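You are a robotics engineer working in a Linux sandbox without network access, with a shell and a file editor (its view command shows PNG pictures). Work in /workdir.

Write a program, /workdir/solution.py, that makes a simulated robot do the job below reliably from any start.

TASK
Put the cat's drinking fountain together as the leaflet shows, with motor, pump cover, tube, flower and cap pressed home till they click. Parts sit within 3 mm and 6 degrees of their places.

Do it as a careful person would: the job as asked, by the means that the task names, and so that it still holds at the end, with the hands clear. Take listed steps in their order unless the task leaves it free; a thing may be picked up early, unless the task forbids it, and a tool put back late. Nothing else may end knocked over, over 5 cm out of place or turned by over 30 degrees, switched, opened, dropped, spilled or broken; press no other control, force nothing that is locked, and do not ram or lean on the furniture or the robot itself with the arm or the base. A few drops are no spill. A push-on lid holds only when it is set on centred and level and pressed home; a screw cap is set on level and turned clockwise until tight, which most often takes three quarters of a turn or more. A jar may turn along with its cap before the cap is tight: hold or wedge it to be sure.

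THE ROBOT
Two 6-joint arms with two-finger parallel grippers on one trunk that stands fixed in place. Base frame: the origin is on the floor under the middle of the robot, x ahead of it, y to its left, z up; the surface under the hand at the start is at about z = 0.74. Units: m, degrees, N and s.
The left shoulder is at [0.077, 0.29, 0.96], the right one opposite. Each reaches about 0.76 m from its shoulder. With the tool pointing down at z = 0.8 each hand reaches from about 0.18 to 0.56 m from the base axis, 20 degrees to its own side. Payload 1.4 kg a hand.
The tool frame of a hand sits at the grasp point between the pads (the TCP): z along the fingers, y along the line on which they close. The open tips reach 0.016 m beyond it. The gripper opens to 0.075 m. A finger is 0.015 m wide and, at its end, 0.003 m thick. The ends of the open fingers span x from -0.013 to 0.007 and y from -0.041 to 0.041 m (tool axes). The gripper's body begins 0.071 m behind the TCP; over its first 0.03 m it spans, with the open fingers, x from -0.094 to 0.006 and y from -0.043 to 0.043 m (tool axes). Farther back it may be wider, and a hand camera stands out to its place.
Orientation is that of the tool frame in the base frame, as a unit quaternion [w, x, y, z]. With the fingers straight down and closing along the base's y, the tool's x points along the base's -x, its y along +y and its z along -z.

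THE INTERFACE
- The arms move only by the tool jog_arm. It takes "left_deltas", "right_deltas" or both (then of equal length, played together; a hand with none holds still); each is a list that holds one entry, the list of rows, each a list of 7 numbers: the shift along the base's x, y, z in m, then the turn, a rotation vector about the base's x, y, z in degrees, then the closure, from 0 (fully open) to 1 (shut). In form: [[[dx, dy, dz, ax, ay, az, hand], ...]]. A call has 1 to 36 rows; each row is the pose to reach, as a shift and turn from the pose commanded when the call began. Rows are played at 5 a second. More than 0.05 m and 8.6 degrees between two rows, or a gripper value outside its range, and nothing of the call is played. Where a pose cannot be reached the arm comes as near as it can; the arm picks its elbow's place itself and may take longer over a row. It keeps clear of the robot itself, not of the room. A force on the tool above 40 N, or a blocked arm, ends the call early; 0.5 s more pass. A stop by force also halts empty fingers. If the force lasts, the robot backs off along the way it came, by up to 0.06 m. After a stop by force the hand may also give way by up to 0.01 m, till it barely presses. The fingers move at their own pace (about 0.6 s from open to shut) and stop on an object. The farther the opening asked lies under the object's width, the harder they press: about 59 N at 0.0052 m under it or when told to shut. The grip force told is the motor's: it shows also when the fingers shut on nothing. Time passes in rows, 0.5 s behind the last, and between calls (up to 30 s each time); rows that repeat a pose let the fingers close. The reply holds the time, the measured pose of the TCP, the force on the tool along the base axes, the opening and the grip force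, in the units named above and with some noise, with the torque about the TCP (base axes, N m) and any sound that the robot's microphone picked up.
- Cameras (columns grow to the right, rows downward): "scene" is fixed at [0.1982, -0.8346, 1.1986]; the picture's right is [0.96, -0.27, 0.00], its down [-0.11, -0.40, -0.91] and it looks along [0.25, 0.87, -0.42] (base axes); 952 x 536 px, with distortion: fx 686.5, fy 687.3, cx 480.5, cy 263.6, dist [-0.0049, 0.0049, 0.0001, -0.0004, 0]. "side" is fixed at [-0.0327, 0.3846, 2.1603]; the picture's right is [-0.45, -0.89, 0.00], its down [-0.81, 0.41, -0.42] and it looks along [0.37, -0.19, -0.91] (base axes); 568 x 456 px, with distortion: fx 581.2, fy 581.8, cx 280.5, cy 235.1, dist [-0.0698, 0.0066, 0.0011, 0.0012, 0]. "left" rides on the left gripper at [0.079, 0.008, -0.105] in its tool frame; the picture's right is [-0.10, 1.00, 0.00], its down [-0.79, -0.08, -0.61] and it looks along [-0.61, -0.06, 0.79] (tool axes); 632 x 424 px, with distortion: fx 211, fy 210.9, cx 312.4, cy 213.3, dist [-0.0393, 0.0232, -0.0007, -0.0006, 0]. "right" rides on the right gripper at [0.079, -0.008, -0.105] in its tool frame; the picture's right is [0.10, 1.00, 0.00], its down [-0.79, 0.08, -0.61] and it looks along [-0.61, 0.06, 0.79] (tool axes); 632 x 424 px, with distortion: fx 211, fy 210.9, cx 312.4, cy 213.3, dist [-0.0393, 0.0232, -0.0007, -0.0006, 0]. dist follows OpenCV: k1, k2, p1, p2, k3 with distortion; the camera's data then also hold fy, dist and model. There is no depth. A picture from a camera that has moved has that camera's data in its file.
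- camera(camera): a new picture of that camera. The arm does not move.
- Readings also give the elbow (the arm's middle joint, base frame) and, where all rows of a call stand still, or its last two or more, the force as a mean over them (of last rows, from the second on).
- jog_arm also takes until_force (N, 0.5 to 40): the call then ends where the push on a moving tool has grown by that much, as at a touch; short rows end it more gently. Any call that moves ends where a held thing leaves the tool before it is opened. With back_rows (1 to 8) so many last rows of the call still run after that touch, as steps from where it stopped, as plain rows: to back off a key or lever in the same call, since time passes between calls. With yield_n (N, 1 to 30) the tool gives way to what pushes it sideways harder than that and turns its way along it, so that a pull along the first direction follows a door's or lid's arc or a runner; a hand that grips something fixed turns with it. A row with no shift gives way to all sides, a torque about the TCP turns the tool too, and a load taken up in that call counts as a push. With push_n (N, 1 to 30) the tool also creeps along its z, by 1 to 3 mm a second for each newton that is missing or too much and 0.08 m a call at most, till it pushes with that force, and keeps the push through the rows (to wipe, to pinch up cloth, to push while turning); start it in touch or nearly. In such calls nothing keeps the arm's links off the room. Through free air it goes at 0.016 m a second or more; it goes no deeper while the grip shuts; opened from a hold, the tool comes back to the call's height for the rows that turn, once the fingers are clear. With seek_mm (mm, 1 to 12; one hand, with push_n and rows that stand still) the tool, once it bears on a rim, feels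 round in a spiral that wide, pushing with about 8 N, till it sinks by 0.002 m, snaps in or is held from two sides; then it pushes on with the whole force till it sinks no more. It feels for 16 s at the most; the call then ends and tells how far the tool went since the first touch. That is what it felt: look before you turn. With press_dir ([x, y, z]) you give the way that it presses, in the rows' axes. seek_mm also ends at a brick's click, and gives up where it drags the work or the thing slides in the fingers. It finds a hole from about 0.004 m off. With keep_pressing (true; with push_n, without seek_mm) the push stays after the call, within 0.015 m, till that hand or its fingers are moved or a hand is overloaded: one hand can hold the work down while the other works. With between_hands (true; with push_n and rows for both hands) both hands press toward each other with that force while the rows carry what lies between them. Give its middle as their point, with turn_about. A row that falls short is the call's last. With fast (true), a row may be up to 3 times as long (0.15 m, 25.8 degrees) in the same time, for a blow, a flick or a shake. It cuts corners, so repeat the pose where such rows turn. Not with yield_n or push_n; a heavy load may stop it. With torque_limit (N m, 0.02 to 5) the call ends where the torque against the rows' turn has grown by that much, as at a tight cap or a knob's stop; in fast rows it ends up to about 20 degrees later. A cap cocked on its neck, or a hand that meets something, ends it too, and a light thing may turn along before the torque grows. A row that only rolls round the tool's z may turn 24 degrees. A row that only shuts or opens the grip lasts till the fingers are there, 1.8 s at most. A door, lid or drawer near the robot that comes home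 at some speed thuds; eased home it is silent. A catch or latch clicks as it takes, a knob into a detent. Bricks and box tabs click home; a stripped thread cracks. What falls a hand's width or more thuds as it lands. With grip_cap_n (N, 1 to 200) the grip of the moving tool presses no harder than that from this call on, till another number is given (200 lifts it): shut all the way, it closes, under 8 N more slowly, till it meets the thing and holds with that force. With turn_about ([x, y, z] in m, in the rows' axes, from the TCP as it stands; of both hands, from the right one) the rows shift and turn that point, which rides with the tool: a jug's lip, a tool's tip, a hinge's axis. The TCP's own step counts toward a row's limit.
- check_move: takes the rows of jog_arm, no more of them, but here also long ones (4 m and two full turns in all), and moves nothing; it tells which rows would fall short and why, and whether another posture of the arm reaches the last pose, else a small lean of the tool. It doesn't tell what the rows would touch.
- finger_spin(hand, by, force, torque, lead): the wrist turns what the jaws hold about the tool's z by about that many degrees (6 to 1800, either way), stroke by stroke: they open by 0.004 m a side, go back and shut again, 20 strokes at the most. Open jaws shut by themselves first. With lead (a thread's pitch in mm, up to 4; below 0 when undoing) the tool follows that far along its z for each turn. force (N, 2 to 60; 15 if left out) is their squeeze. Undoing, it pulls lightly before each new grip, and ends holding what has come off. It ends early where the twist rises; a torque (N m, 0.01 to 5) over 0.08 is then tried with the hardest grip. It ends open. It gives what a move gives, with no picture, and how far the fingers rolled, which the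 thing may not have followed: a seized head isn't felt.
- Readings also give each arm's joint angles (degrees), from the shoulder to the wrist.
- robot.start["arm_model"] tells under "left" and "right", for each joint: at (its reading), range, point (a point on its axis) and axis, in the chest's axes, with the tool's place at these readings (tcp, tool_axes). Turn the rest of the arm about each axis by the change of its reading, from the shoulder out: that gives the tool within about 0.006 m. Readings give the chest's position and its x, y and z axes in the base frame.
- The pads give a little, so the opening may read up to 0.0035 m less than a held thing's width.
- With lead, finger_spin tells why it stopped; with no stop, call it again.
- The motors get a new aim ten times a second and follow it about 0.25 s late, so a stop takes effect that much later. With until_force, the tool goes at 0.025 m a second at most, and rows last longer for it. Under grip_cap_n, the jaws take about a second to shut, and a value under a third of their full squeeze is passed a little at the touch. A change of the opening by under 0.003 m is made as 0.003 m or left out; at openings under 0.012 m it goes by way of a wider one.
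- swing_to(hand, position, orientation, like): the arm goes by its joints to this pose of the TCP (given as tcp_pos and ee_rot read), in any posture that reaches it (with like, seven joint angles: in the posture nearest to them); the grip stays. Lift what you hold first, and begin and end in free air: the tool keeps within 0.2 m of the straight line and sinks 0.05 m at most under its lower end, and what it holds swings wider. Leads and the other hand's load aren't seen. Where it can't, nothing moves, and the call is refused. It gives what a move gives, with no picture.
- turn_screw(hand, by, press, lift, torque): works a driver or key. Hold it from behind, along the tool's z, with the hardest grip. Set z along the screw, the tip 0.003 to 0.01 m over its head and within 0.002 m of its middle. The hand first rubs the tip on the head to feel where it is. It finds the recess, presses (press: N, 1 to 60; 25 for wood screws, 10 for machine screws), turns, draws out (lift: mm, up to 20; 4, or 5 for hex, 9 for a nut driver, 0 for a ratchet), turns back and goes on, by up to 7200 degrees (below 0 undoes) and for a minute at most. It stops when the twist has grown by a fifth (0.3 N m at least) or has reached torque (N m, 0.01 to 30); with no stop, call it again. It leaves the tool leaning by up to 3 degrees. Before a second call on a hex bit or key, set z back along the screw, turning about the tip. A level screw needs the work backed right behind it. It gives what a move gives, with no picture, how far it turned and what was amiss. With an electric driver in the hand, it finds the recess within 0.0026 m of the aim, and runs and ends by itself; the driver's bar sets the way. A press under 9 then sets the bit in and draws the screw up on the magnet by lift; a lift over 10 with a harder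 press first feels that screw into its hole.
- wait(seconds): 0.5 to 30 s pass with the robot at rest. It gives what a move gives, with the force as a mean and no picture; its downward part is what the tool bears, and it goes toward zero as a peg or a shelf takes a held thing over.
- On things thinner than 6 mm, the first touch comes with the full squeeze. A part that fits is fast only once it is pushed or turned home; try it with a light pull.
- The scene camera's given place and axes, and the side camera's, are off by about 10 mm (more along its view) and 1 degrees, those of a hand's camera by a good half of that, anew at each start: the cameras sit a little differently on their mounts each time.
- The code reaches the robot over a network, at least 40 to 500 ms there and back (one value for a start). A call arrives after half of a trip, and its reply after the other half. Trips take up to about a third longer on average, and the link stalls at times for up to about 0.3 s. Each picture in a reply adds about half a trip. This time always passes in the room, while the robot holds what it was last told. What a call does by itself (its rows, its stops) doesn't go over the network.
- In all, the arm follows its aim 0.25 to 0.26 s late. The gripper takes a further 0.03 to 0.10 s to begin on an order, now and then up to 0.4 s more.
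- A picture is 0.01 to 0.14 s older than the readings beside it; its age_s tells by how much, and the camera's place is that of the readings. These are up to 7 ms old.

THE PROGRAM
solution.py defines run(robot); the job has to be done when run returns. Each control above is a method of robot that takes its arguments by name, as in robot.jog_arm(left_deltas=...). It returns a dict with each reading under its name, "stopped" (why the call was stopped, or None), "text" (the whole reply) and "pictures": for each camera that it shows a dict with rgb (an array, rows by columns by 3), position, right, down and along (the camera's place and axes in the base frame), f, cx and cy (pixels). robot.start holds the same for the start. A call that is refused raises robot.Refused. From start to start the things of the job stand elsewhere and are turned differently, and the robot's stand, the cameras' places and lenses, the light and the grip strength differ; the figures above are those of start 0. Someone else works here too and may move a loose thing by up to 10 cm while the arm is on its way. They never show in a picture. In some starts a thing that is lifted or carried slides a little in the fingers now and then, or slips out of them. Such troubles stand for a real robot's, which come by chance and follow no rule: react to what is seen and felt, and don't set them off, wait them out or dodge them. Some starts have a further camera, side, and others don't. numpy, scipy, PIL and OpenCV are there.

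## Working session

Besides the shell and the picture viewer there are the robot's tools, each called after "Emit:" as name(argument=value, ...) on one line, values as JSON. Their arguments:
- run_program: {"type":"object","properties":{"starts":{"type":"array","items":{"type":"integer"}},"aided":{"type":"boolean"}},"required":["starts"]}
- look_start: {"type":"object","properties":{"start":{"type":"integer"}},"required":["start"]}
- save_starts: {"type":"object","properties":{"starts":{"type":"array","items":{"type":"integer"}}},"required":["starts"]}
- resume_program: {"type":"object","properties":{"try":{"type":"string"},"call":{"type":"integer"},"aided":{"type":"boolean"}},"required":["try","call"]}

Start 0 reads:
time_s: 0.0
left_tcp_pos: [0.312, 0.1187, 0.9742]
left_ee_rot: [0.0, 0.002, 1.0, -0.002]
left_ft_force: [-0.3, 0.0, -0.9]
left_wrist_torque: [0.0, 0.0, 0.02]
left_width: 0.075
left_grip_force: 0.1
left_joint angles: [31.4, 16.4, 0.0, 87.1, 76.4, 89.9, 31.3]
left_elbow: [0.1411, 0.2509, 1.2129]
right_tcp_pos: [0.3432, -0.1953, 0.9737]
right_ee_rot: [0.001, -0.001, 1.0, 0.003]
right_ft_force: [-0.4, -0.1, -0.3]
right_wrist_torque: [-0.01, 0.02, 0.02]
right_width: 0.075
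right_grip_force: 0.1
right_joint angles: [17.6, 15.5, 0.0, 88.3, 76.0, 89.7, 17.5]
right_elbow: [0.1459, -0.273, 1.214]
chest position: [-0.0001, -0.0001, 0.9601]
chest axes: [[1.0, 0.0, 0.0], [0.0, 1.0, 0.0], [0.0, 0.0, 1.0]]
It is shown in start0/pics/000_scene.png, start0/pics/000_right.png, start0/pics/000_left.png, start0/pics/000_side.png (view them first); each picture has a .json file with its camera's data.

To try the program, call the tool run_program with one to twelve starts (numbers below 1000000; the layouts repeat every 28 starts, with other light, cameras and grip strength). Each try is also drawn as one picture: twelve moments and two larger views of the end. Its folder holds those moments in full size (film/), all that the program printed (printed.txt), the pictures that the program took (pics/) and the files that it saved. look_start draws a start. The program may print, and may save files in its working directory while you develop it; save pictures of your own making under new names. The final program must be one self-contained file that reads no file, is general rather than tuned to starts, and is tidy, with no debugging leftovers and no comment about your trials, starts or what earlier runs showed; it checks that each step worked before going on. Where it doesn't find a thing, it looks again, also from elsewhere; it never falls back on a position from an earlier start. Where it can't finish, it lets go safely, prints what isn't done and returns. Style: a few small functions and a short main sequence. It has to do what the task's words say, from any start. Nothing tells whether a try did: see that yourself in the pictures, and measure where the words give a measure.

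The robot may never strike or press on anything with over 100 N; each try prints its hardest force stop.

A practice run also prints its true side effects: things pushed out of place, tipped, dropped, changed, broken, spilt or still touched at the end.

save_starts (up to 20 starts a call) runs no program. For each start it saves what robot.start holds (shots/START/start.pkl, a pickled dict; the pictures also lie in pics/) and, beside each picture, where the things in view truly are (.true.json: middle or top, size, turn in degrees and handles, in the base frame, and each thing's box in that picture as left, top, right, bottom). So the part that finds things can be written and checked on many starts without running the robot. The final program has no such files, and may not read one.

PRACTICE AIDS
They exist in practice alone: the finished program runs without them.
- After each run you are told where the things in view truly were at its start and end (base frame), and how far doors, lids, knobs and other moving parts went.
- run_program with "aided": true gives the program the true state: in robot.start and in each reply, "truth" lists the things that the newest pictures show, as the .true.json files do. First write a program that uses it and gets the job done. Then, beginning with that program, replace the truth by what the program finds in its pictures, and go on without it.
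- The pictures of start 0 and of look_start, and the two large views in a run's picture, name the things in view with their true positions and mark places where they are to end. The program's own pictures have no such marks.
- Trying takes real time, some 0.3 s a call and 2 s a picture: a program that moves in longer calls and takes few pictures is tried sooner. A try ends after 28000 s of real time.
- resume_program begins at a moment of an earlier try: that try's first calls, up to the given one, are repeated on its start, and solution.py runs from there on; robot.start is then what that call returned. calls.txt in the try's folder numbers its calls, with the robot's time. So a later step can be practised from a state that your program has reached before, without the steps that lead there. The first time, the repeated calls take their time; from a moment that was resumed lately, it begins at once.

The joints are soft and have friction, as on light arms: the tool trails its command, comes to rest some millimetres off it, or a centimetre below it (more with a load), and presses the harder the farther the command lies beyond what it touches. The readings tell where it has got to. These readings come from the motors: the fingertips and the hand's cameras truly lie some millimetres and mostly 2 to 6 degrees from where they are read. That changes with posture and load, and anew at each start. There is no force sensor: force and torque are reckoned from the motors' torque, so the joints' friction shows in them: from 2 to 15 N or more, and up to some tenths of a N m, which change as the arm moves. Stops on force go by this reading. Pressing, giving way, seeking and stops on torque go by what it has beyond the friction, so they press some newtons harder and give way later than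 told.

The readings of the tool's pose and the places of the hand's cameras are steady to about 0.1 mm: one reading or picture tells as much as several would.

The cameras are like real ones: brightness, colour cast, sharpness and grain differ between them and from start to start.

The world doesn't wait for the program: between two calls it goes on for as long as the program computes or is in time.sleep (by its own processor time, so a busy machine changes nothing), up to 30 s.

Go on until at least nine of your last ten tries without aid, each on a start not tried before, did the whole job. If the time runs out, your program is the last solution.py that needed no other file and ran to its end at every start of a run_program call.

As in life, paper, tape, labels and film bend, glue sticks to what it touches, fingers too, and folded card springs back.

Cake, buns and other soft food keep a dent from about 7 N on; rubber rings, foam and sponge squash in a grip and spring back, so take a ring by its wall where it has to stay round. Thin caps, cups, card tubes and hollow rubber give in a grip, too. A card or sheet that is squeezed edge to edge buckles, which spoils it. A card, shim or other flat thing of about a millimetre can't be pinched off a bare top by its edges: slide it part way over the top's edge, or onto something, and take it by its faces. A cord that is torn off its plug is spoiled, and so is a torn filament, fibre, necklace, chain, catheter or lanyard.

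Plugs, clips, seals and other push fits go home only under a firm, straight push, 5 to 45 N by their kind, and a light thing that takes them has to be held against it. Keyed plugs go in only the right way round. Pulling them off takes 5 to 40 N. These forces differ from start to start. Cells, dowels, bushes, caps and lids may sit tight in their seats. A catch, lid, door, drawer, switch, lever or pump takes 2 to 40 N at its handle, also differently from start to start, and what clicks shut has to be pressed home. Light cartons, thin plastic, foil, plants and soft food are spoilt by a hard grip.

```bash
cd /workdir; ls -laR . | head -50; cat start0/pics/*.json; nproc; free -g; python3 -V; pip list 2>/dev/null
```

```text
.:
total 16
drwxr-xr-x  4 agent agent 4096 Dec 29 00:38 .
drwxr-xr-x 22 root  root  4096 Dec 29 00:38 ..
drwxr-xr-x  2 agent agent 4096 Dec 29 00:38 pics
drwxr-xr-x  3 agent agent 4096 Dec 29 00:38 start0

./pics:
total 8
drwxr-xr-x 2 agent agent 4096 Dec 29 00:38 .
drwxr-xr-x 4 agent agent 4096 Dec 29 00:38 ..

./start0:
total 12
drwxr-xr-x 3 agent agent 4096 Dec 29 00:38 .
drwxr-xr-x 4 agent agent 4096 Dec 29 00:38 ..
drwxr-xr-x 2 agent agent 4096 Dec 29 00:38 pics

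./start0/pics:
total 1780
drwxr-xr-x 2 agent agent   4096 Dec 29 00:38 .
drwxr-xr-x 3 agent agent   4096 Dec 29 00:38 ..
-rw-r--r-- 1 agent agent    279 Jan  1  1970 000_left.json
-rw-r--r-- 1 agent agent 340508 Jan  1  1970 000_left.png
-rw-r--r-- 1 agent agent    279 Jan  1  1970 000_right.json
-rw-r--r-- 1 agent agent 423715 Jan  1  1970 000_right.png
-rw-r--r-- 1 agent agent    278 Jan  1  1970 000_scene.json
-rw-r--r-- 1 agent agent 697608 Jan  1  1970 000_scene.png
-rw-r--r-- 1 agent agent    275 Jan  1  1970 000_side.json
-rw-r--r-- 1 agent agent 324324 Jan  1  1970 000_side.png
{"position": [0.2327, 0.1276, 1.0792], "right": [0.101, 0.9949, -0.0014], "down": [0.7872, -0.0791, 0.6116], "along": [0.6084, -0.0629, -0.7912], "f": 211.0, "cx": 312.4, "cy": 213.3, "fy": 210.9, "dist": [-0.0393, 0.0232, -0.0007, -0.0006, 0], "model": "radial", "age_s": 0.053}{"position": [0.2637, -0.2044, 1.0787], "right": [-0.0986, 0.9951, 0.0062], "down": [0.7868, 0.0742, 0.6128], "along": [0.6094, 0.0653, -0.7902], "f": 211.0, "cx": 312.4, "cy": 213.3, "fy": 210.9, "dist": [-0.0393, 0.0232, -0.0007, -0.0006, 0], "model": "radial", "age_s": 0.045}{"position": [0.1982, -0.8346, 1.1986], "right": [0.9619, -0.2734, 0.0], "down": [-0.1144, -0.4026, -0.9082], "along": [0.2483, 0.8736, -0.4185], "f": 686.5, "cx": 480.5, "cy": 263.6, "fy": 687.3, "dist": [-0.0049, 0.0049, 0.0001, -0.0004, 0], "model": "radial", "age_s": 0.043}{"position": [-0.0327, 0.3846, 2.1603], "right": [-0.4507, -0.8927, 0.0], "down": [-0.8101, 0.409, -0.42], "along": [0.3749, -0.1893, -0.9075], "f": 581.2, "cx": 280.5, "cy": 235.1, "fy": 581.8, "dist": [-0.0698, 0.0066, 0.0011, 0.0012, 0], "model": "radial", "age_s": 0.032}2
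               total        used        free      shared  buff/cache   available
Mem:               3           0           3           0           0           3
Swap:              0           0           0
Python 3.13.15
```

View /workdir/start0/pics/000_scene.png

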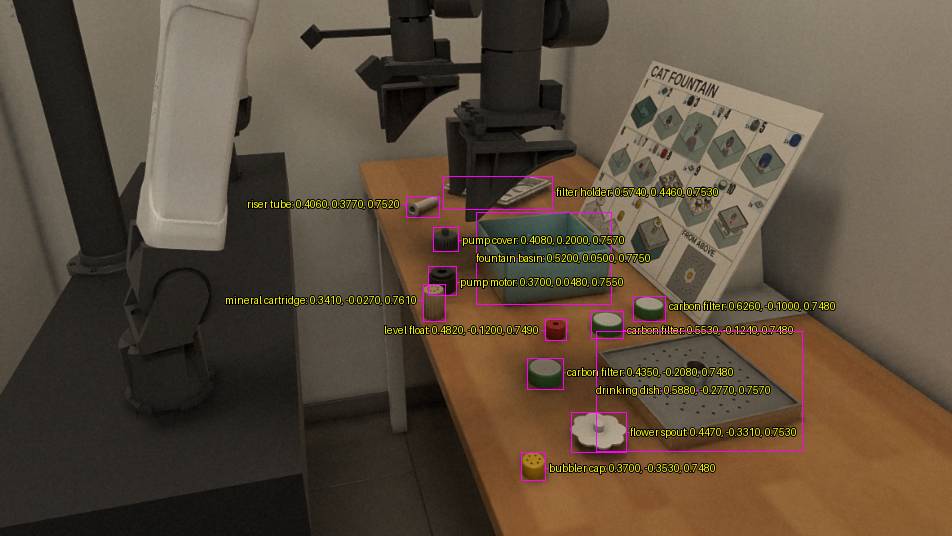

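View /workdir/start0/pics/000_right.png

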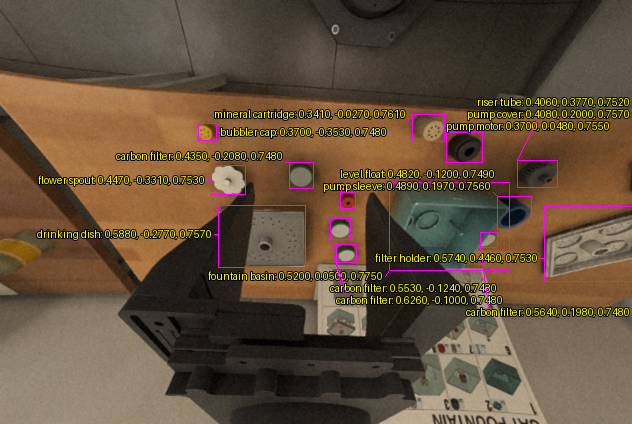

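View /workdir/start0/pics/000_left.png

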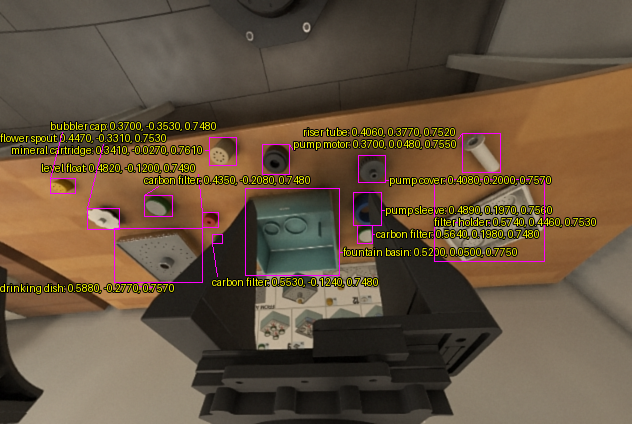

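View /workdir/start0/pics/000_side.png

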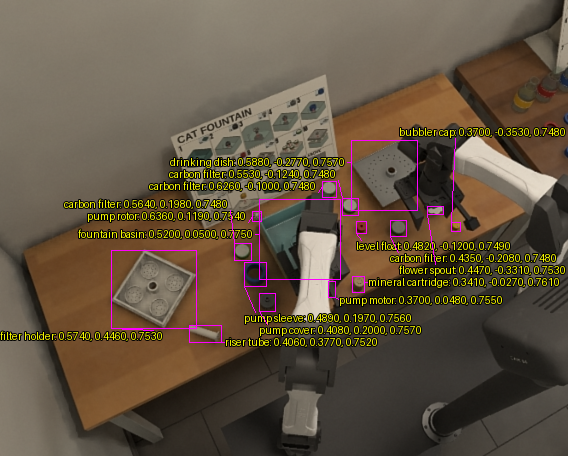

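Emit:
save_starts(starts=[0,1,2,3,4,5,6,7,8,9,10,11,12,13,14,15,16,17,18,19])

```text
shots/0: start.pkl, pics/000_scene.true.json, pics/000_right.true.json, pics/000_left.true.json, pics/000_side.true.json
shots/1: start.pkl, pics/000_scene.true.json, pics/000_right.true.json, pics/000_left.true.json, pics/000_side.true.json
shots/2: start.pkl, pics/000_scene.true.json, pics/000_right.true.json, pics/000_left.true.json, pics/000_side.true.json
shots/3: start.pkl, pics/000_scene.true.json, pics/000_right.true.json, pics/000_left.true.json, pics/000_side.true.json
shots/4: start.pkl, pics/000_scene.true.json, pics/000_right.true.json, pics/000_left.true.json, pics/000_side.true.json
shots/5: start.pkl, pics/000_scene.true.json, pics/000_right.true.json, pics/000_left.true.json, pics/000_side.true.json
shots/6: start.pkl, pics/000_scene.true.json, pics/000_right.true.json, pics/000_left.true.json, pics/000_side.true.json
shots/7: start.pkl, pics/000_scene.true.json, pics/000_right.true.json, pics/000_left.true.json, pics/000_side.true.json
shots/8: start.pkl, pics/000_scene.true.json, pics/000_right.true.json, pics/000_left.true.json, pics/000_side.true.json
shots/9: start.pkl, pics/000_scene.true.json, pics/000_right.true.json, pics/000_left.true.json, pics/000_side.true.json
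shots/10: start.pkl, pics/000_scene.true.json, pics/000_right.true.json, pics/000_left.true.json, pics/000_side.true.json
shots/11: start.pkl, pics/000_scene.true.json, pics/000_right.true.json, pics/000_left.true.json, pics/000_side.true.json
shots/12: start.pkl, pics/000_scene.true.json, pics/000_right.true.json, pics/000_left.true.json, pics/000_side.true.json
shots/13: start.pkl, pics/000_scene.true.json, pics/000_right.true.json, pics/000_left.true.json, pics/000_side.true.json
shots/14: start.pkl, pics/000_scene.true.json, pics/000_right.true.json, pics/000_left.true.json, pics/000_side.true.json
shots/15: start.pkl, pics/000_scene.true.json, pics/000_right.true.json, pics/000_left.true.json, pics/000_side.true.json
shots/16: start.pkl, pics/000_scene.true.json, pics/000_right.true.json, pics/000_left.true.json, pics/000_side.true.json
shots/17: start.pkl, pics/000_scene.true.json, pics/000_right.true.json, pics/000_left.true.json, pics/000_side.true.json
shots/18: start.pkl, pics/000_scene.true.json, pics/000_right.true.json, pics/000_left.true.json, pics/000_side.true.json
shots/19: start.pkl, pics/000_scene.true.json, pics/000_right.true.json, pics/000_left.true.json, pics/000_side.true.json
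```

```bash
cd /workdir; ls -R shots | head -40; python3 -c "
import numpy, scipy, cv2, PIL
print(numpy.__version__, scipy.__version__, cv2.__version__, PIL.__version__)
"; python3 -c "help('modules')" 2>/dev/null | tail -80; which gcc g++ cc
```

```text
shots:
0
1
10
11
12
13
14
15
16
17
18
19
2
3
4
5
6
7
8
9

shots/0:
pics
start.pkl

shots/0/pics:
000_left.json
000_left.png
000_left.true.json
000_right.json
000_right.png
000_right.true.json
000_scene.json
000_scene.png
000_scene.true.json
000_side.json
000_side.png
000_side.true.json

2.3.5 1.16.1 4.12.0 12.3.0
__future__          _string             fileinput           resource
__hello__           _strptime           fnmatch             rlcompleter
__phello__          _struct             fractions           robot_link
_abc                _suggestions        fsspec              runpy
_aix_support        _symtable           ftplib              sched
_android_support    _sysconfig          functools           scipy
_apple_support      _sysconfigdata__linux_x86_64-linux-gnu gc                  secrets
_ast                _testbuffer         genericpath         select
_asyncio            _testcapi           getopt              selectors
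_bisect             _testclinic         getpass             shelve
_blake2             _testclinic_limited gettext             shlex
_bz2                _testexternalinspection glfw                shutil
_codecs             _testimportmultiple glob                signal
_codecs_cn          _testinternalcapi   graphlib            site
_codecs_hk          _testlimitedcapi    grp                 smtplib
_codecs_iso2022     _testmultiphase     gzip                socket
_codecs_jp          _testsinglephase    hashlib             socketserver
_codecs_kr          _thread             heapq               sqlite3
_codecs_tw          _threading_local    hmac                sre_compile
_collections        _tokenize           html                sre_constants
_collections_abc    _tracemalloc        http                sre_parse
_colorize           _typing             idlelib             ssl
_compat_pickle      _uuid               imaplib             stat
_compression        _warnings           importlib           statistics
_contextvars        _weakref            importlib_resources string
_csv                _weakrefset         inspect             stringprep
_ctypes             _xxtestfuzz         io                  struct
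_ctypes_test        _zoneinfo           ipaddress           subprocess
_curses             abc                 itertools           symtable
_curses_panel       absl                json                sys
_datetime           antigravity         keyword             sysconfig
_dbm                argparse            linecache           syslog
_decimal            array               locale              tabnanny
_elementtree        ast                 logging             tarfile
_functools          asyncio             lzma                tempfile
_gdbm               atexit              mailbox             termios
_hashlib            base64              marshal             test
_heapq              bdb                 math                textwrap
_imp                binascii            mimetypes           this
_interpchannels     bisect              mmap                threading
_interpqueues       builtins            modulefinder        time
_interpreters       bz2                 mujoco              timeit
_io                 cProfile            multiprocessing     tkinter
_ios_support        calendar            netrc               token
_json               cmath               ntpath              tokenize
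_locale             cmd                 nturl2path          tomllib
_lsprof             code                numbers             trace
_lzma               codecs              numpy               traceback
_markupbase         codeop              opcode              tracemalloc
_md5                collections         operator            tty
_multibytecodec     colorsys            optparse            turtle
_multiprocessing    compileall          os                  turtledemo
_opcode             concurrent          pathlib             types
_opcode_metadata    configparser        pdb                 typing
_operator           contextlib          pickle              typing_extensions
_osx_support        contextvars         pickletools         unicodedata
_pickle             copy                pkgutil             unittest
_posixshmem         copyreg             platform            urllib
_posixsubprocess    csv                 plistlib            uuid
_py_abc             ctypes              poplib              venv
_pydatetime         curses              posix               warnings
_pydecimal          cv2                 posixpath           wave
_pyio               dataclasses         pprint              weakref
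_pylong             datetime            profile             webbrowser
_pyrepl             dbm                 pstats              wsgiref
_queue              decimal             pty                 xml
_random             difflib             pwd                 xmlrpc
_sha1               dis                 py_compile          xxlimited
_sha2               doctest             pyclbr              xxlimited_35
_sha3               email               pydoc               xxsubtype
_signal             encodings           pydoc_data          zipapp
_sitebuiltins       ensurepip           pyexpat             zipfile
_socket             enum                queue               zipimport
_sqlite3            errno               quopri              zipp
_sre                etils               random              zlib
_ssl                faulthandler        re                  zoneinfo

Enter any module name to get more help.  Or, type "modules spam" to search
for modules whose name or summary contain the string "spam".
which: no gcc in (/usr/local/sbin:/usr/local/bin:/usr/sbin:/usr/bin:/sbin:/bin)
which: no g++ in (/usr/local/sbin:/usr/local/bin:/usr/sbin:/usr/bin:/sbin:/bin)
which: no cc in (/usr/local/sbin:/usr/local/bin:/usr/sbin:/usr/bin:/sbin:/bin)
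```

Emit:
save_starts(starts=[20,21,22,23,24,25,26,27])

```text
shots/20: start.pkl, pics/000_scene.true.json, pics/000_right.true.json, pics/000_left.true.json, pics/000_side.true.json
shots/21: start.pkl, pics/000_scene.true.json, pics/000_right.true.json, pics/000_left.true.json, pics/000_side.true.json
shots/22: start.pkl, pics/000_scene.true.json, pics/000_right.true.json, pics/000_left.true.json, pics/000_side.true.json
shots/23: start.pkl, pics/000_scene.true.json, pics/000_right.true.json, pics/000_left.true.json, pics/000_side.true.json
shots/24: start.pkl, pics/000_scene.true.json, pics/000_right.true.json, pics/000_left.true.json, pics/000_side.true.json
shots/25: start.pkl, pics/000_scene.true.json, pics/000_right.true.json, pics/000_left.true.json, pics/000_side.true.json
shots/26: start.pkl, pics/000_scene.true.json, pics/000_right.true.json, pics/000_left.true.json, pics/000_side.true.json
shots/27: start.pkl, pics/000_scene.true.json, pics/000_right.true.json, pics/000_left.true.json, pics/000_side.true.json
```

```bash
cd /workdir; python3 -c "
import json,pickle
for c in ['scene','side']:
    d=json.load(open(f'shots/0/pics/000_{c}.true.json'))
    print(type(d))
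    if isinstance(d,dict):
        for k,v in d.items(): print(k,v)
    else:
        for v in d: print(v)
s=pickle.load(open('shots/0/start.pkl','rb'))
for k,v in s.items():
    if k!='pictures': print(k,':',v)
"
```

```text
<class 'dict'>
time_s 0.0
things [{'name': 'fountain basin', 'centre': [0.52, 0.05, 0.775], 'size': [0.16, 0.16, 0.07], 'yaw': -90.0, 'tilt': 0, 'foot_top_z': [0.74, 0.81], 'box': [476, 212, 611, 304]}, {'name': 'pump rotor', 'centre': [0.636, 0.119, 0.754], 'size': [0.023, 0.023, 0.029], 'yaw': 79.0, 'tilt': 0, 'foot_top_z': [0.74, 0.769]}, {'name': 'pump sleeve', 'centre': [0.489, 0.197, 0.756], 'size': [0.056, 0.056, 0.032], 'yaw': -97.0, 'tilt': 0, 'foot_top_z': [0.74, 0.772]}, {'name': 'level float', 'centre': [0.482, -0.12, 0.749], 'size': [0.026, 0.026, 0.018], 'yaw': -40.0, 'tilt': 0, 'foot_top_z': [0.74, 0.758], 'box': [545, 319, 566, 340]}, {'name': 'mineral cartridge', 'centre': [0.341, -0.027, 0.761], 'size': [0.028, 0.028, 0.042], 'yaw': 1.0, 'tilt': 0, 'foot_top_z': [0.74, 0.782], 'box': [423, 284, 445, 321]}, {'name': 'filter holder', 'centre': [0.574, 0.446, 0.753], 'size': [0.16, 0.16, 0.027], 'yaw': -144.0, 'tilt': 0, 'foot_top_z': [0.74, 0.767], 'box': [443, 176, 552, 209]}, {'name': 'carbon filter', 'centre': [0.435, -0.208, 0.748], 'size': [0.042, 0.042, 0.017], 'yaw': 116.0, 'tilt': 0, 'foot_top_z': [0.74, 0.757], 'box': [527, 358, 563, 389]}, {'name': 'carbon filter', 'centre': [0.553, -0.124, 0.748], 'size': [0.042, 0.042, 0.017], 'yaw': -37.0, 'tilt': 0, 'foot_top_z': [0.74, 0.757], 'box': [591, 311, 623, 338]}, {'name': 'carbon filter', 'centre': [0.626, -0.1, 0.748], 'size': [0.042, 0.042, 0.017], 'yaw': -101.0, 'tilt': 0, 'foot_top_z': [0.74, 0.757], 'box': [633, 296, 665, 321]}, {'name': 'carbon filter', 'centre': [0.564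, 0.198, 0.748], 'size': [0.042, 0.042, 0.017], 'yaw': -6.0, 'tilt': 0, 'foot_top_z': [0.74, 0.757]}, {'name': 'drinking dish', 'centre': [0.588, -0.277, 0.757], 'size': [0.16, 0.16, 0.035], 'yaw': -87.0, 'tilt': 0, 'foot_top_z': [0.74, 0.775], 'box': [596, 331, 802, 451]}, {'name': 'pump motor', 'centre': [0.37, 0.048, 0.755], 'size': [0.04, 0.04, 0.03], 'yaw': -117.0, 'tilt': 0, 'foot_top_z': [0.74, 0.77], 'box': [428, 266, 456, 295]}, {'name': 'pump cover', 'centre': [0.408, 0.2, 0.757], 'size': [0.04, 0.04, 0.034], 'yaw': 132.0, 'tilt': 0, 'foot_top_z': [0.74, 0.774], 'box': [433, 227, 458, 251]}, {'name': 'riser tube', 'centre': [0.406, 0.377, 0.752], 'size': [0.028, 0.028, 0.076], 'yaw': 44.0, 'tilt': 94, 'foot_top_z': [0.735, 0.768], 'box': [406, 196, 439, 217]}, {'name': 'flower spout', 'centre': [0.447, -0.331, 0.753], 'size': [0.054, 0.054, 0.027], 'yaw': -103.0, 'tilt': 0, 'foot_top_z': [0.74, 0.767], 'box': [571, 412, 626, 452]}, {'name': 'bubbler cap', 'centre': [0.37, -0.353, 0.748], 'size': [0.022, 0.022, 0.016], 'yaw': -128.0, 'tilt': 0, 'foot_top_z': [0.74, 0.756], 'box': [521, 452, 545, 480]}]
<class 'dict'>
time_s 0.0
things [{'name': 'fountain basin', 'centre': [0.52, 0.05, 0.775], 'size': [0.16, 0.16, 0.07], 'yaw': -90.0, 'tilt': 0, 'foot_top_z': [0.74, 0.81], 'box': [259, 199, 340, 279]}, {'name': 'pump rotor', 'centre': [0.636, 0.119, 0.754], 'size': [0.023, 0.023, 0.029], 'yaw': 79.0, 'tilt': 0, 'foot_top_z': [0.74, 0.769], 'box': [252, 211, 261, 221]}, {'name': 'pump sleeve', 'centre': [0.489, 0.197, 0.756], 'size': [0.056, 0.056, 0.032], 'yaw': -97.0, 'tilt': 0, 'foot_top_z': [0.74, 0.772], 'box': [244, 262, 266, 286]}, {'name': 'level float', 'centre': [0.482, -0.12, 0.749], 'size': [0.026, 0.026, 0.018], 'yaw': -40.0, 'tilt': 0, 'foot_top_z':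 [0.74, 0.758], 'box': [356, 221, 366, 233]}, {'name': 'mineral cartridge', 'centre': [0.341, -0.027, 0.761], 'size': [0.028, 0.028, 0.042], 'yaw': 1.0, 'tilt': 0, 'foot_top_z': [0.74, 0.782], 'box': [352, 276, 364, 292]}, {'name': 'filter holder', 'centre': [0.574, 0.446, 0.753], 'size': [0.16, 0.16, 0.027], 'yaw': -144.0, 'tilt': 0, 'foot_top_z': [0.74, 0.767], 'box': [111, 250, 196, 328]}, {'name': 'carbon filter', 'centre': [0.435, -0.208, 0.748], 'size': [0.042, 0.042, 0.017], 'yaw': 116.0, 'tilt': 0, 'foot_top_z': [0.74, 0.757], 'box': [390, 220, 406, 236]}, {'name': 'carbon filter', 'centre': [0.553, -0.124, 0.748], 'size': [0.042, 0.042, 0.017], 'yaw': -37.0, 'tilt': 0, 'foot_top_z': [0.74, 0.757], 'box': [342, 198, 358, 215]}, {'name': 'carbon filter', 'centre': [0.626, -0.1, 0.748], 'size': [0.042, 0.042, 0.017], 'yaw': -101.0, 'tilt': 0, 'foot_top_z': [0.74, 0.757], 'box': [322, 181, 336, 197]}, {'name': 'carbon filter', 'centre': [0.564, 0.198, 0.748], 'size': [0.042, 0.042, 0.017], 'yaw': -6.0, 'tilt': 0, 'foot_top_z': [0.74, 0.757], 'box': [234, 243, 251, 260]}, {'name': 'drinking dish', 'centre': [0.588, -0.277, 0.757], 'size': [0.16, 0.16, 0.035], 'yaw': -87.0, 'tilt': 0, 'foot_top_z': [0.74, 0.775], 'box': [351, 140, 417, 210]}, {'name': 'pump motor', 'centre': [0.37, 0.048, 0.755], 'size': [0.04, 0.04, 0.03], 'yaw': -117.0, 'tilt': 0, 'foot_top_z': [0.74, 0.77], 'box': [328, 281, 335, 297]}, {'name': 'pump cover', 'centre': [0.408, 0.2, 0.757], 'size': [0.04, 0.04, 0.034], 'yaw': 132.0, 'tilt': 0, 'foot_top_z': [0.74, 0.774], 'box': [259, 293, 275, 311]}, {'name': 'riser tube', 'centre': [0.406, 0.377, 0.752], 'size': [0.028, 0.028, 0.076], 'yaw': 44.0, 'tilt': 94, 'foot_top_z': [0.735, 0.768], 'box': [189, 325, 221, 342]}, {'name': 'flower spout', 'centre':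 [0.447, -0.331, 0.753], 'size': [0.054, 0.054, 0.027], 'yaw': -103.0, 'tilt': 0, 'foot_top_z': [0.74, 0.767], 'box': [427, 206, 443, 214]}, {'name': 'bubbler cap', 'centre': [0.37, -0.353, 0.748], 'size': [0.022, 0.022, 0.016], 'yaw': -128.0, 'tilt': 0, 'foot_top_z': [0.74, 0.756], 'box': [451, 222, 460, 231]}]
stopped : None
text : time_s: 0.0
left_tcp_pos: [0.312, 0.1187, 0.9742]
left_ee_rot: [0.0, 0.002, 1.0, -0.002]
left_ft_force: [-0.3, 0.0, -0.9]
left_wrist_torque: [0.0, 0.0, 0.02]
left_width: 0.075
left_grip_force: 0.1
left_joint angles: [31.4, 16.4, 0.0, 87.1, 76.4, 89.9, 31.3]
left_elbow: [0.1411, 0.2509, 1.2129]
right_tcp_pos: [0.3432, -0.1953, 0.9737]
right_ee_rot: [0.001, -0.001, 1.0, 0.003]
right_ft_force: [-0.4, -0.1, -0.3]
right_wrist_torque: [-0.01, 0.02, 0.02]
right_width: 0.075
right_grip_force: 0.1
right_joint angles: [17.6, 15.5, 0.0, 88.3, 76.0, 89.7, 17.5]
right_elbow: [0.1459, -0.273, 1.214]
chest position: [-0.0001, -0.0001, 0.9601]
chest axes: [[1.0, 0.0, 0.0], [0.0, 1.0, 0.0], [0.0, 0.0, 1.0]]
time_s : 0.0
left_tcp_pos : [0.312, 0.1187, 0.9742]
left_ee_rot : [0.0, 0.002, 1.0, -0.002]
left_ft_force : [-0.3, 0.0, -0.9]
left_wrist_torque : [0.0, 0.0, 0.02]
left_width : 0.075
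left_grip_force : 0.1
left_joint angles : [31.4, 16.4, 0.0, 87.1, 76.4, 89.9, 31.3]
left_elbow : [0.1411, 0.2509, 1.2129]
right_tcp_pos : [0.3432, -0.1953, 0.9737]
right_ee_rot : [0.001, -0.001, 1.0, 0.003]
right_ft_force : [-0.4, -0.1, -0.3]
right_wrist_torque : [-0.01, 0.02, 0.02]
right_width : 0.075
right_grip_force : 0.1
right_joint angles : [17.6, 15.5, 0.0, 88.3, 76.0, 89.7, 17.5]
right_elbow : [0.1459, -0.273, 1.214]
chest position : [-0.0001, -0.0001, 0.9601]
chest axes : [[1.0, 0.0, 0.0], [0.0, 1.0, 0.0], [0.0, 0.0, 1.0]]
arm_model : {'left': {'at': [31.43, 16.39, 0.0, 87.13, 76.4, 89.87, 31.27], 'range': [[-148.0, 173.0], [-88.0, 118.0], [0.0, 0.0], [2.0, 175.0], [-88.0, 88.0], [2.0, 178.0], [-118.0, 118.0]], 'point': [[0.06, 0.3, -0.0409], [0.0771, 0.2896, 0.0], [0.0771, 0.2896, 0.0], [0.1406, 0.2507, 0.2533], [0.3558, 0.1192, 0.2544], [0.3897, 0.0986, 0.1804], [0.356, 0.1191, 0.1451]], 'axis': [[0.0, 0.0, -1.0], [0.5214, 0.8533, 0.0], [0.0, 0.0, 0.0], [0.5214, 0.8533, 0.0], [0.5214, 0.8533, 0.0], [0.8533, -0.5214, 0.0014], [-0.0001, 0.0026, 1.0]], 'slides': [False, False, False, False, False, False, False], 'tcp': [0.312, 0.1188, 0.0141], 'tool_axes': [[-1.0, 0.0028, -0.0001], [0.0028, 1.0, -0.0026], [0.0001, -0.0026, -1.0]]}, 'right': {'at': [17.63, 15.5, 0.0, 88.32, 76.02, 89.74, 17.53], 'range': [[-148.0, 173.0], [-88.0, 118.0], [0.0, 0.0], [2.0, 175.0], [-88.0, 88.0], [2.0, 178.0], [-118.0, 118.0]], 'point': [[0.06, -0.3, -0.0409], [0.0791, -0.2939, 0.0], [0.0791, -0.2939, 0.0], [0.1463, -0.2725, 0.2544], [0.3867, -0.1961, 0.2541], [0.4245, -0.1841, 0.1802], [0.3869, -0.1959, 0.1448]], 'axis': [[0.0, 0.0, 1.0], [-0.3029, 0.953, 0.0], [0.0, 0.0, 0.0], [-0.3029, 0.953, 0.0], [-0.3029, 0.953, 0.0], [-0.953, -0.3029, -0.0027], [0.0012, 0.0051, -1.0]], 'slides':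 [False, False, False, False, False, False, False], 'tcp': [0.3431, -0.1953, 0.0138], 'tool_axes': [[-1.0, -0.0019, -0.0012], [-0.0019, 1.0, 0.0051], [0.0012, 0.0051, -1.0]]}}
```

```bash
cd /workdir; cat > ov.py <<'E'
import json,pickle,glob,numpy as np
for i in range(28):
    s=pickle.load(open(f'shots/{i}/start.pkl','rb'))
    th={}
    for f in glob.glob(f'shots/{i}/pics/*.true.json'):
        for t in json.load(open(f))['things']:
            th[(t['name'],tuple(t['centre']))]=t
    print('==',i,{k:(v['rgb'].shape[:2],round(v['f'])) for k,v in s['pictures'].items()}, 'scene',np.round(s['pictures']['scene']['position'],2), s['left_tcp_pos'],s['right_tcp_pos'],s['chest position'])
    if i<6:
      for k,t in sorted(th.items()):
        print('   ',t['name'],t['centre'],t['size'],t['yaw'],t['tilt'],t['foot_top_z'],{a:b for a,b in t.items() if a not in('name','centre','size','yaw','tilt','foot_top_z','box')})
E
python3 ov.py
```

```text
== 0 {'scene': ((536, 952), 686), 'right': ((424, 632), 211), 'left': ((424, 632), 211), 'side': ((456, 568), 581)} scene [ 0.2  -0.83  1.2 ] [0.312, 0.1187, 0.9742] [0.3432, -0.1953, 0.9737] [-0.0001, -0.0001, 0.9601]
    bubbler cap [0.37, -0.353, 0.748] [0.022, 0.022, 0.016] -128.0 0 [0.74, 0.756] {}
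    carbon filter [0.435, -0.208, 0.748] [0.042, 0.042, 0.017] 116.0 0 [0.74, 0.757] {}
    carbon filter [0.553, -0.124, 0.748] [0.042, 0.042, 0.017] -37.0 0 [0.74, 0.757] {}
    carbon filter [0.564, 0.198, 0.748] [0.042, 0.042, 0.017] -6.0 0 [0.74, 0.757] {}
    carbon filter [0.626, -0.1, 0.748] [0.042, 0.042, 0.017] -101.0 0 [0.74, 0.757] {}
    drinking dish [0.588, -0.277, 0.757] [0.16, 0.16, 0.035] -87.0 0 [0.74, 0.775] {}
    filter holder [0.574, 0.446, 0.753] [0.16, 0.16, 0.027] -144.0 0 [0.74, 0.767] {}
    flower spout [0.447, -0.331, 0.753] [0.054, 0.054, 0.027] -103.0 0 [0.74, 0.767] {}
    fountain basin [0.52, 0.05, 0.775] [0.16, 0.16, 0.07] -90.0 0 [0.74, 0.81] {}
    level float [0.482, -0.12, 0.749] [0.026, 0.026, 0.018] -40.0 0 [0.74, 0.758] {}
    mineral cartridge [0.341, -0.027, 0.761] [0.028, 0.028, 0.042] 1.0 0 [0.74, 0.782] {}
    pump cover [0.408, 0.2, 0.757] [0.04, 0.04, 0.034] 132.0 0 [0.74, 0.774] {}
    pump motor [0.37, 0.048, 0.755] [0.04, 0.04, 0.03] -117.0 0 [0.74, 0.77] {}
    pump rotor [0.636, 0.119, 0.754] [0.023, 0.023, 0.029] 79.0 0 [0.74, 0.769] {}
    pump sleeve [0.489, 0.197, 0.756] [0.056, 0.056, 0.032] -97.0 0 [0.74, 0.772] {}
    riser tube [0.406, 0.377, 0.752] [0.028, 0.028, 0.076] 44.0 94 [0.735, 0.768] {}
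== 1 {'scene': ((536, 952), 619), 'right': ((424, 632), 211), 'left': ((424, 632), 211), 'side': ((456, 568), 468)} scene [ 0.01 -0.8   1.28] [0.2979, 0.4, 0.9715] [0.3267, -0.222, 0.9738] [0.0, 0.0001, 0.9599]
    bubbler cap [0.461, -0.224, 0.748] [0.022, 0.022, 0.016] -98.0 0 [0.74, 0.756] {}
    carbon filter [0.462, -0.299, 0.748] [0.042, 0.042, 0.017] 75.0 0 [0.74, 0.757] {}
    carbon filter [0.528, -0.262, 0.748] [0.042, 0.042, 0.017] -79.0 0 [0.74, 0.757] {}
    carbon filter [0.636, 0.054, 0.748] [0.042, 0.042, 0.017] 6.0 0 [0.74, 0.757] {}
    carbon filter [0.662, -0.256, 0.748] [0.042, 0.042, 0.017] -154.0 0 [0.74, 0.757] {}
    drinking dish [0.605, -0.39, 0.757] [0.16, 0.16, 0.035] -93.0 0 [0.74, 0.775] {}
    filter holder [0.595, 0.19, 0.753] [0.16, 0.16, 0.027] -90.0 0 [0.74, 0.767] {}
    flower spout [0.463, -0.492, 0.753] [0.054, 0.054, 0.027] 137.0 0 [0.74, 0.767] {}
    fountain basin [0.591, -0.098, 0.775] [0.16, 0.16, 0.07] -86.0 0 [0.74, 0.81] {}
    level float [0.458, -0.404, 0.749] [0.026, 0.026, 0.018] 106.0 0 [0.74, 0.758] {}
    mineral cartridge [0.451, -0.139, 0.761] [0.028, 0.028, 0.042] 44.0 0 [0.74, 0.782] {}
    pump cover [0.453, -0.048, 0.757] [0.04, 0.04, 0.034] -61.0 0 [0.74, 0.774] {}
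    pump motor [0.447, 0.076, 0.755] [0.04, 0.04, 0.03] -152.0 0 [0.74, 0.77] {}
    pump rotor [0.466, 0.194, 0.754] [0.023, 0.023, 0.029] 13.0 0 [0.74, 0.769] {}
    pump sleeve [0.546, 0.046, 0.756] [0.056, 0.056, 0.032] -98.0 0 [0.74, 0.772] {}
    riser tube [0.463, 0.301, 0.752] [0.028, 0.028, 0.076] -4.0 94 [0.735, 0.768] {}
== 2 {'scene': ((536, 952), 630), 'right': ((424, 632), 211), 'left': ((424, 632), 211), 'side': ((456, 568), 400)} scene [ 0.17 -0.87  1.29] [0.2627, 0.4556, 0.999] [0.3154, -0.1065, 0.9744] [-0.0001, 0.0001, 0.96]
    bubbler cap [0.366, -0.21, 0.748] [0.022, 0.022, 0.016] 119.0 0 [0.74, 0.756] {}
    carbon filter [0.457, -0.16, 0.748] [0.042, 0.042, 0.017] 100.0 0 [0.74, 0.757] {}
    carbon filter [0.499, -0.277, 0.748] [0.042, 0.042, 0.017] -88.0 0 [0.74, 0.757] {}
    carbon filter [0.583, -0.17, 0.748] [0.042, 0.042, 0.017] -171.0 0 [0.74, 0.757] {}
    carbon filter [0.612, 0.106, 0.748] [0.042, 0.042, 0.017] -46.0 0 [0.74, 0.757] {}
    drinking dish [0.591, -0.422, 0.757] [0.16, 0.16, 0.035] 0.0 0 [0.74, 0.775] {}
    filter holder [0.638, 0.303, 0.753] [0.16, 0.16, 0.027] 89.0 0 [0.74, 0.767] {}
    flower spout [0.422, -0.349, 0.753] [0.054, 0.054, 0.027] 59.0 0 [0.74, 0.767] {}
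    fountain basin [0.558, -0.034, 0.775] [0.16, 0.16, 0.07] -94.0 0 [0.74, 0.81] {}
    level float [0.389, 0.052, 0.749] [0.026, 0.026, 0.018] 39.0 0 [0.74, 0.758] {}
    mineral cartridge [0.391, -0.053, 0.761] [0.028, 0.028, 0.042] -22.0 0 [0.74, 0.782] {}
    pump cover [0.415, 0.21, 0.757] [0.04, 0.04, 0.034] 131.0 0 [0.74, 0.774] {}
    pump motor [0.387, -0.12, 0.755] [0.04, 0.04, 0.03] -157.0 0 [0.74, 0.77] {}
    pump rotor [0.375, 0.11, 0.754] [0.023, 0.023, 0.029] -36.0 0 [0.74, 0.769] {}
    pump sleeve [0.506, 0.117, 0.756] [0.056, 0.056, 0.032] -50.0 0 [0.74, 0.772] {}
    riser tube [0.454, 0.294, 0.752] [0.028, 0.028, 0.076] -157.0 94 [0.735, 0.768] {}
== 3 {'scene': ((536, 952), 609), 'right': ((424, 632), 211), 'left': ((424, 632), 211), 'side': ((456, 568), 447)} scene [ 0.64 -0.85  1.32] [0.3274, 0.2192, 0.9741] [0.2754, -0.4378, 1.0132] [0.0001, -0.0, 0.96]
    bubbler cap [0.51, -0.393, 0.748] [0.022, 0.022, 0.016] 48.0 0 [0.74, 0.756] {}
    carbon filter [0.44, 0.004, 0.748] [0.042, 0.042, 0.017] -31.0 0 [0.74, 0.757] {}
    carbon filter [0.45, 0.159, 0.748] [0.042, 0.042, 0.017] 106.0 0 [0.74, 0.757] {}
    carbon filter [0.567, -0.092, 0.748] [0.042, 0.042, 0.017] -102.0 0 [0.74, 0.757] {}
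    carbon filter [0.78, -0.214, 0.748] [0.042, 0.042, 0.017] -7.0 0 [0.74, 0.757] {}
    drinking dish [0.611, -0.22, 0.757] [0.16, 0.16, 0.035] -87.0 0 [0.74, 0.775] {}
    filter holder [0.597, 0.417, 0.753] [0.16, 0.16, 0.027] -104.0 0 [0.74, 0.767] {}
    flower spout [0.449, -0.305, 0.753] [0.054, 0.054, 0.027] 172.0 0 [0.74, 0.767] {}
    fountain basin [0.587, 0.04, 0.775] [0.16, 0.16, 0.07] -84.0 0 [0.74, 0.81] {}
    level float [0.53, 0.161, 0.749] [0.026, 0.026, 0.018] 53.0 0 [0.74, 0.758] {}
    mineral cartridge [0.479, -0.114, 0.761] [0.028, 0.028, 0.042] -117.0 0 [0.74, 0.782] {}
    pump cover [0.423, 0.375, 0.757] [0.04, 0.04, 0.034] -58.0 0 [0.74, 0.774] {}
    pump motor [0.474, 0.23, 0.755] [0.04, 0.04, 0.03] 68.0 0 [0.74, 0.77] {}
    pump rotor [0.464, 0.454, 0.754] [0.023, 0.023, 0.029] 142.0 0 [0.74, 0.769] {}
    pump sleeve [0.596, 0.231, 0.756] [0.056, 0.056, 0.032] 24.0 0 [0.74, 0.772] {}
    riser tube [0.67, 0.224, 0.752] [0.028, 0.028, 0.076] -59.0 94 [0.735, 0.768] {}
== 4 {'scene': ((536, 952), 717), 'right': ((424, 632), 211), 'left': ((424, 632), 211), 'side': ((456, 568), 501)} scene [-0.03 -0.73  1.31] [0.2763, 0.4389, 0.9945] [0.291, -0.1639, 1.0185] [0.0002, -0.0001, 0.96]
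    bubbler cap [0.474, -0.367, 0.748] [0.022, 0.022, 0.016] -135.0 0 [0.74, 0.756] {}
    carbon filter [0.465, -0.151, 0.748] [0.042, 0.042, 0.017] 71.0 0 [0.74, 0.757] {}
    carbon filter [0.54, -0.24, 0.748] [0.042, 0.042, 0.017] -11.0 0 [0.74, 0.757] {}
    carbon filter [0.546, -0.36, 0.748] [0.042, 0.042, 0.017] -90.0 0 [0.74, 0.757] {}
    carbon filter [0.594, 0.155, 0.748] [0.042, 0.042, 0.017] 102.0 0 [0.74, 0.757] {}
    drinking dish [0.688, -0.346, 0.757] [0.16, 0.16, 0.035] 89.0 0 [0.74, 0.775] {}
    filter holder [0.677, 0.347, 0.753] [0.16, 0.16, 0.027] -30.0 0 [0.74, 0.767] {}
    flower spout [0.456, -0.235, 0.753] [0.054, 0.054, 0.027] -118.0 0 [0.74, 0.767] {}
    fountain basin [0.589, -0.003, 0.775] [0.16, 0.16, 0.07] 105.0 0 [0.74, 0.81] {}
    level float [0.486, 0.212, 0.749] [0.026, 0.026, 0.018] -45.0 0 [0.74, 0.758] {}
    mineral cartridge [0.536, -0.153, 0.761] [0.028, 0.028, 0.042] 76.0 0 [0.74, 0.782] {}
    pump cover [0.5, 0.278, 0.757] [0.04, 0.04, 0.034] -3.0 0 [0.74, 0.774] {}
    pump motor [0.504, 0.15, 0.755] [0.04, 0.04, 0.03] -97.0 0 [0.74, 0.77] {}
    pump rotor [0.654, 0.157, 0.754] [0.023, 0.023, 0.029] 105.0 0 [0.74, 0.769] {}
    pump sleeve [0.461, 0.365, 0.756] [0.056, 0.056, 0.032] -21.0 0 [0.74, 0.772] {}
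    riser tube [0.425, 0.292, 0.752] [0.028, 0.028, 0.076] 174.0 94 [0.735, 0.768] {}
== 5 {'scene': ((536, 952), 717), 'right': ((424, 632), 211), 'left': ((424, 632), 211), 'side': ((456, 568), 439)} scene [ 0.13 -1.11  1.22] [0.2785, 0.1834, 1.0334] [0.2683, -0.0519, 0.9751] [-0.0, 0.0, 0.9601]
    bubbler cap [0.506, -0.113, 0.748] [0.022, 0.022, 0.016] 171.0 0 [0.74, 0.756] {}
    carbon filter [0.373, 0.029, 0.748] [0.042, 0.042, 0.017] -103.0 0 [0.74, 0.757] {}
    carbon filter [0.413, -0.299, 0.748] [0.042, 0.042, 0.017] 120.0 0 [0.74, 0.757] {}
    carbon filter [0.488, 0.161, 0.748] [0.042, 0.042, 0.017] -41.0 0 [0.74, 0.757] {}
    carbon filter [0.577, -0.113, 0.748] [0.042, 0.042, 0.017] 124.0 0 [0.74, 0.757] {}
    drinking dish [0.545, -0.24, 0.757] [0.16, 0.16, 0.035] -90.0 0 [0.74, 0.775] {}
    filter holder [0.55, 0.353, 0.753] [0.16, 0.16, 0.027] -97.0 0 [0.74, 0.767] {}
    flower spout [0.379, -0.124, 0.753] [0.054, 0.054, 0.027] -123.0 0 [0.74, 0.767] {}
    fountain basin [0.517, 0.021, 0.775] [0.16, 0.16, 0.07] -98.0 0 [0.74, 0.81] {}
    level float [0.6, 0.162, 0.749] [0.026, 0.026, 0.018] 53.0 0 [0.74, 0.758] {}
    mineral cartridge [0.39, -0.031, 0.761] [0.028, 0.028, 0.042] -62.0 0 [0.74, 0.782] {}
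    pump cover [0.41, 0.396, 0.757] [0.04, 0.04, 0.034] 27.0 0 [0.74, 0.774] {}
    pump motor [0.344, 0.106, 0.755] [0.04, 0.04, 0.03] -173.0 0 [0.74, 0.77] {}
    pump rotor [0.37, 0.472, 0.754] [0.023, 0.023, 0.029] 122.0 0 [0.74, 0.769] {}
    pump sleeve [0.391, 0.178, 0.756] [0.056, 0.056, 0.032] 96.0 0 [0.74, 0.772] {}
    riser tube [0.395, 0.254, 0.752] [0.028, 0.028, 0.076] 58.0 94 [0.735, 0.768] {}
== 6 {'scene': ((536, 952), 717), 'right': ((424, 632), 211), 'left': ((424, 632), 211), 'side': ((456, 568), 550)} scene [-0.25 -1.11  1.19] [0.3207, 0.0954, 0.9739] [0.2406, -0.4856, 1.0221] [0.0001, 0.0001, 0.96]
== 7 {'scene': ((536, 952), 717), 'right': ((424, 632), 211), 'left': ((424, 632), 211), 'side': ((456, 568), 539)} scene [ 0.22 -1.    1.08] [0.3508, 0.2454, 0.9953] [0.2889, -0.4159, 0.9991] [-0.0001, -0.0002, 0.9599]
== 8 {'scene': ((536, 952), 717), 'right': ((424, 632), 211), 'left': ((424, 632), 211), 'side': ((456, 568), 474)} scene [-0.02 -1.17  1.46] [0.3166, 0.1031, 0.9755] [0.297, -0.1527, 0.9747] [-0.0001, -0.0001, 0.9599]
== 9 {'scene': ((536, 952), 634), 'right': ((424, 632), 211), 'left': ((424, 632), 211), 'side': ((456, 568), 420)} scene [ 0.51 -0.91  1.27] [0.2606, 0.4617, 0.972] [0.2617, -0.4632, 0.9729] [0.0, 0.0, 0.96]
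== 10 {'scene': ((536, 952), 705), 'right': ((424, 632), 211), 'left': ((424, 632), 211), 'side': ((456, 568), 557)} scene [ 0.11 -0.89  1.08] [0.263, 0.4617, 0.9733] [0.3097, -0.1257, 0.9943] [-0.0001, 0.0001, 0.9601]
== 11 {'scene': ((536, 952), 717), 'right': ((424, 632), 211), 'left': ((424, 632), 211), 'side': ((456, 568), 484)} scene [-0.13 -0.86  1.13] [0.3025, 0.3894, 0.9714] [0.3417, -0.3551, 0.9739] [-0.0001, -0.0, 0.96]
== 12 {'scene': ((536, 952), 635), 'right': ((424, 632), 211), 'left': ((424, 632), 211), 'side': ((456, 568), 498)} scene [ 0.04 -0.82  1.17] [0.2514, 0.1084, 1.0295] [0.314, -0.1139, 0.9743] [-0.0001, 0.0002, 0.9601]
== 13 {'scene': ((536, 952), 717), 'right': ((424, 632), 211), 'left': ((424, 632), 211), 'side': ((456, 568), 491)} scene [-0.06 -0.93  1.22] [0.3174, 0.0999, 0.9741] [0.3521, -0.2813, 0.9738] [0.0, 0.0001, 0.9601]
== 14 {'scene': ((536, 952), 445), 'right': ((424, 632), 211), 'left': ((424, 632), 211), 'side': ((456, 568), 456)} scene [0.02 0.02 1.47] [0.309, 0.2467, 0.9737] [0.2925, -0.4096, 0.9717] [0.0, 0.0001, 0.96]
== 15 {'scene': ((536, 952), 717), 'right': ((424, 632), 211), 'left': ((424, 632), 211), 'side': ((456, 568), 581)} scene [ 0.25 -0.92  1.16] [0.2911, 0.4115, 0.9706] [0.3284, -0.2745, 0.9739] [0.0001, -0.0001, 0.9599]
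== 16 {'scene': ((536, 952), 717), 'right': ((424, 632), 211), 'left': ((424, 632), 211), 'side': ((456, 568), 561)} scene [-0.18 -1.07  1.22] [0.2545, 0.4707, 1.0085] [0.2668, -0.4525, 1.021] [0.0001, 0.0001, 0.9603]
== 17 {'scene': ((536, 952), 717), 'right': ((424, 632), 211), 'left': ((424, 632), 211), 'side': ((456, 568), 495)} scene [ 0.07 -0.92  1.12] [0.2955, 0.1553, 0.9742] [0.2571, -0.4621, 1.0007] [-0.0, -0.0002, 0.9602]
== 18 {'scene': ((536, 952), 717), 'right': ((424, 632), 211), 'left': ((424, 632), 211), 'side': ((456, 568), 430)} scene [-0.05 -1.26  1.28] [0.3069, 0.3768, 0.9723] [0.3332, -0.3802, 0.9735] [-0.0, -0.0002, 0.96]
== 19 {'scene': ((536, 952), 717), 'right': ((424, 632), 211), 'left': ((424, 632), 211), 'side': ((456, 568), 418)} scene [ 0.03 -0.83  1.24] [0.3411, 0.1997, 0.9749] [0.3071, -0.1308, 1.0023] [0.0, 0.0, 0.9601]
== 20 {'scene': ((536, 952), 700), 'right': ((424, 632), 211), 'left': ((424, 632), 211), 'side': ((456, 568), 429)} scene [ 0.59 -0.88  1.16] [0.322, 0.2263, 0.9753] [0.2973, -0.3993, 0.9731] [-0.0001, 0.0, 0.9601]
== 21 {'scene': ((536, 952), 717), 'right': ((424, 632), 211), 'left': ((424, 632), 211), 'side': ((456, 568), 534)} scene [ 0.15 -1.28  1.12] [0.2722, 0.444, 1.0179] [0.2475, -0.4778, 0.9747] [0.0, 0.0001, 0.9599]
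== 22 {'scene': ((536, 952), 717), 'right': ((424, 632), 211), 'left': ((424, 632), 211), 'side': ((456, 568), 431)} scene [ 0.4  -1.2   1.38] [0.3072, 0.1325, 0.9736] [0.269, -0.4493, 1.0106] [0.0001, -0.0, 0.96]
== 23 {'scene': ((536, 952), 717), 'right': ((424, 632), 211), 'left': ((424, 632), 211), 'side': ((456, 568), 436)} scene [ 0.72 -0.99  1.16] [0.2704, 0.445, 0.9713] [0.2483, -0.4752, 0.9996] [-0.0, 0.0001, 0.96]
== 24 {'scene': ((536, 952), 717), 'right': ((424, 632), 211), 'left': ((424, 632), 211), 'side': ((456, 568), 472)} scene [ 0.09 -0.99  1.1 ] [0.292, 0.4162, 1.0162] [0.3048, -0.2518, 1.0108] [0.0, 0.0001, 0.9598]
== 25 {'scene': ((536, 952), 686), 'right': ((424, 632), 211), 'left': ((424, 632), 211), 'side': ((456, 568), 481)} scene [ 0.15 -0.97  1.21] [0.2677, 0.4497, 0.9725] [0.296, -0.155, 0.9741] [0.0001, 0.0002, 0.9599]
== 26 {'scene': ((536, 952), 717), 'right': ((424, 632), 211), 'left': ((424, 632), 211), 'side': ((456, 568), 531)} scene [ 0.17 -0.96  1.1 ] [0.269, 0.4498, 1.0098] [0.3393, -0.2024, 0.9747] [0.0001, -0.0, 0.96]
== 27 {'scene': ((536, 952), 717), 'right': ((424, 632), 211), 'left': ((424, 632), 211), 'side': ((456, 568), 493)} scene [ 0.04 -0.75  1.08] [0.3045, 0.1372, 1.0143] [0.3076, -0.1304, 0.975] [0.0002, 0.0001, 0.9599]
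```

```bash
cd /workdir; mkdir -p v; python3 -c "
import cv2,numpy as np
for b in range(0,28,6):
    ims=[cv2.resize(cv2.imread(f'shots/{i}/pics/000_scene.png'),(952,536)) for i in range(b,min(b+6,28))]
    while len(ims)<6: ims.append(ims[0]*0)
    cv2.imwrite(f'v/sc{b}.png',np.vstack([np.hstack(ims[k:k+2]) for k in (0,2,4)]))
"
```

```text
(no output)
```

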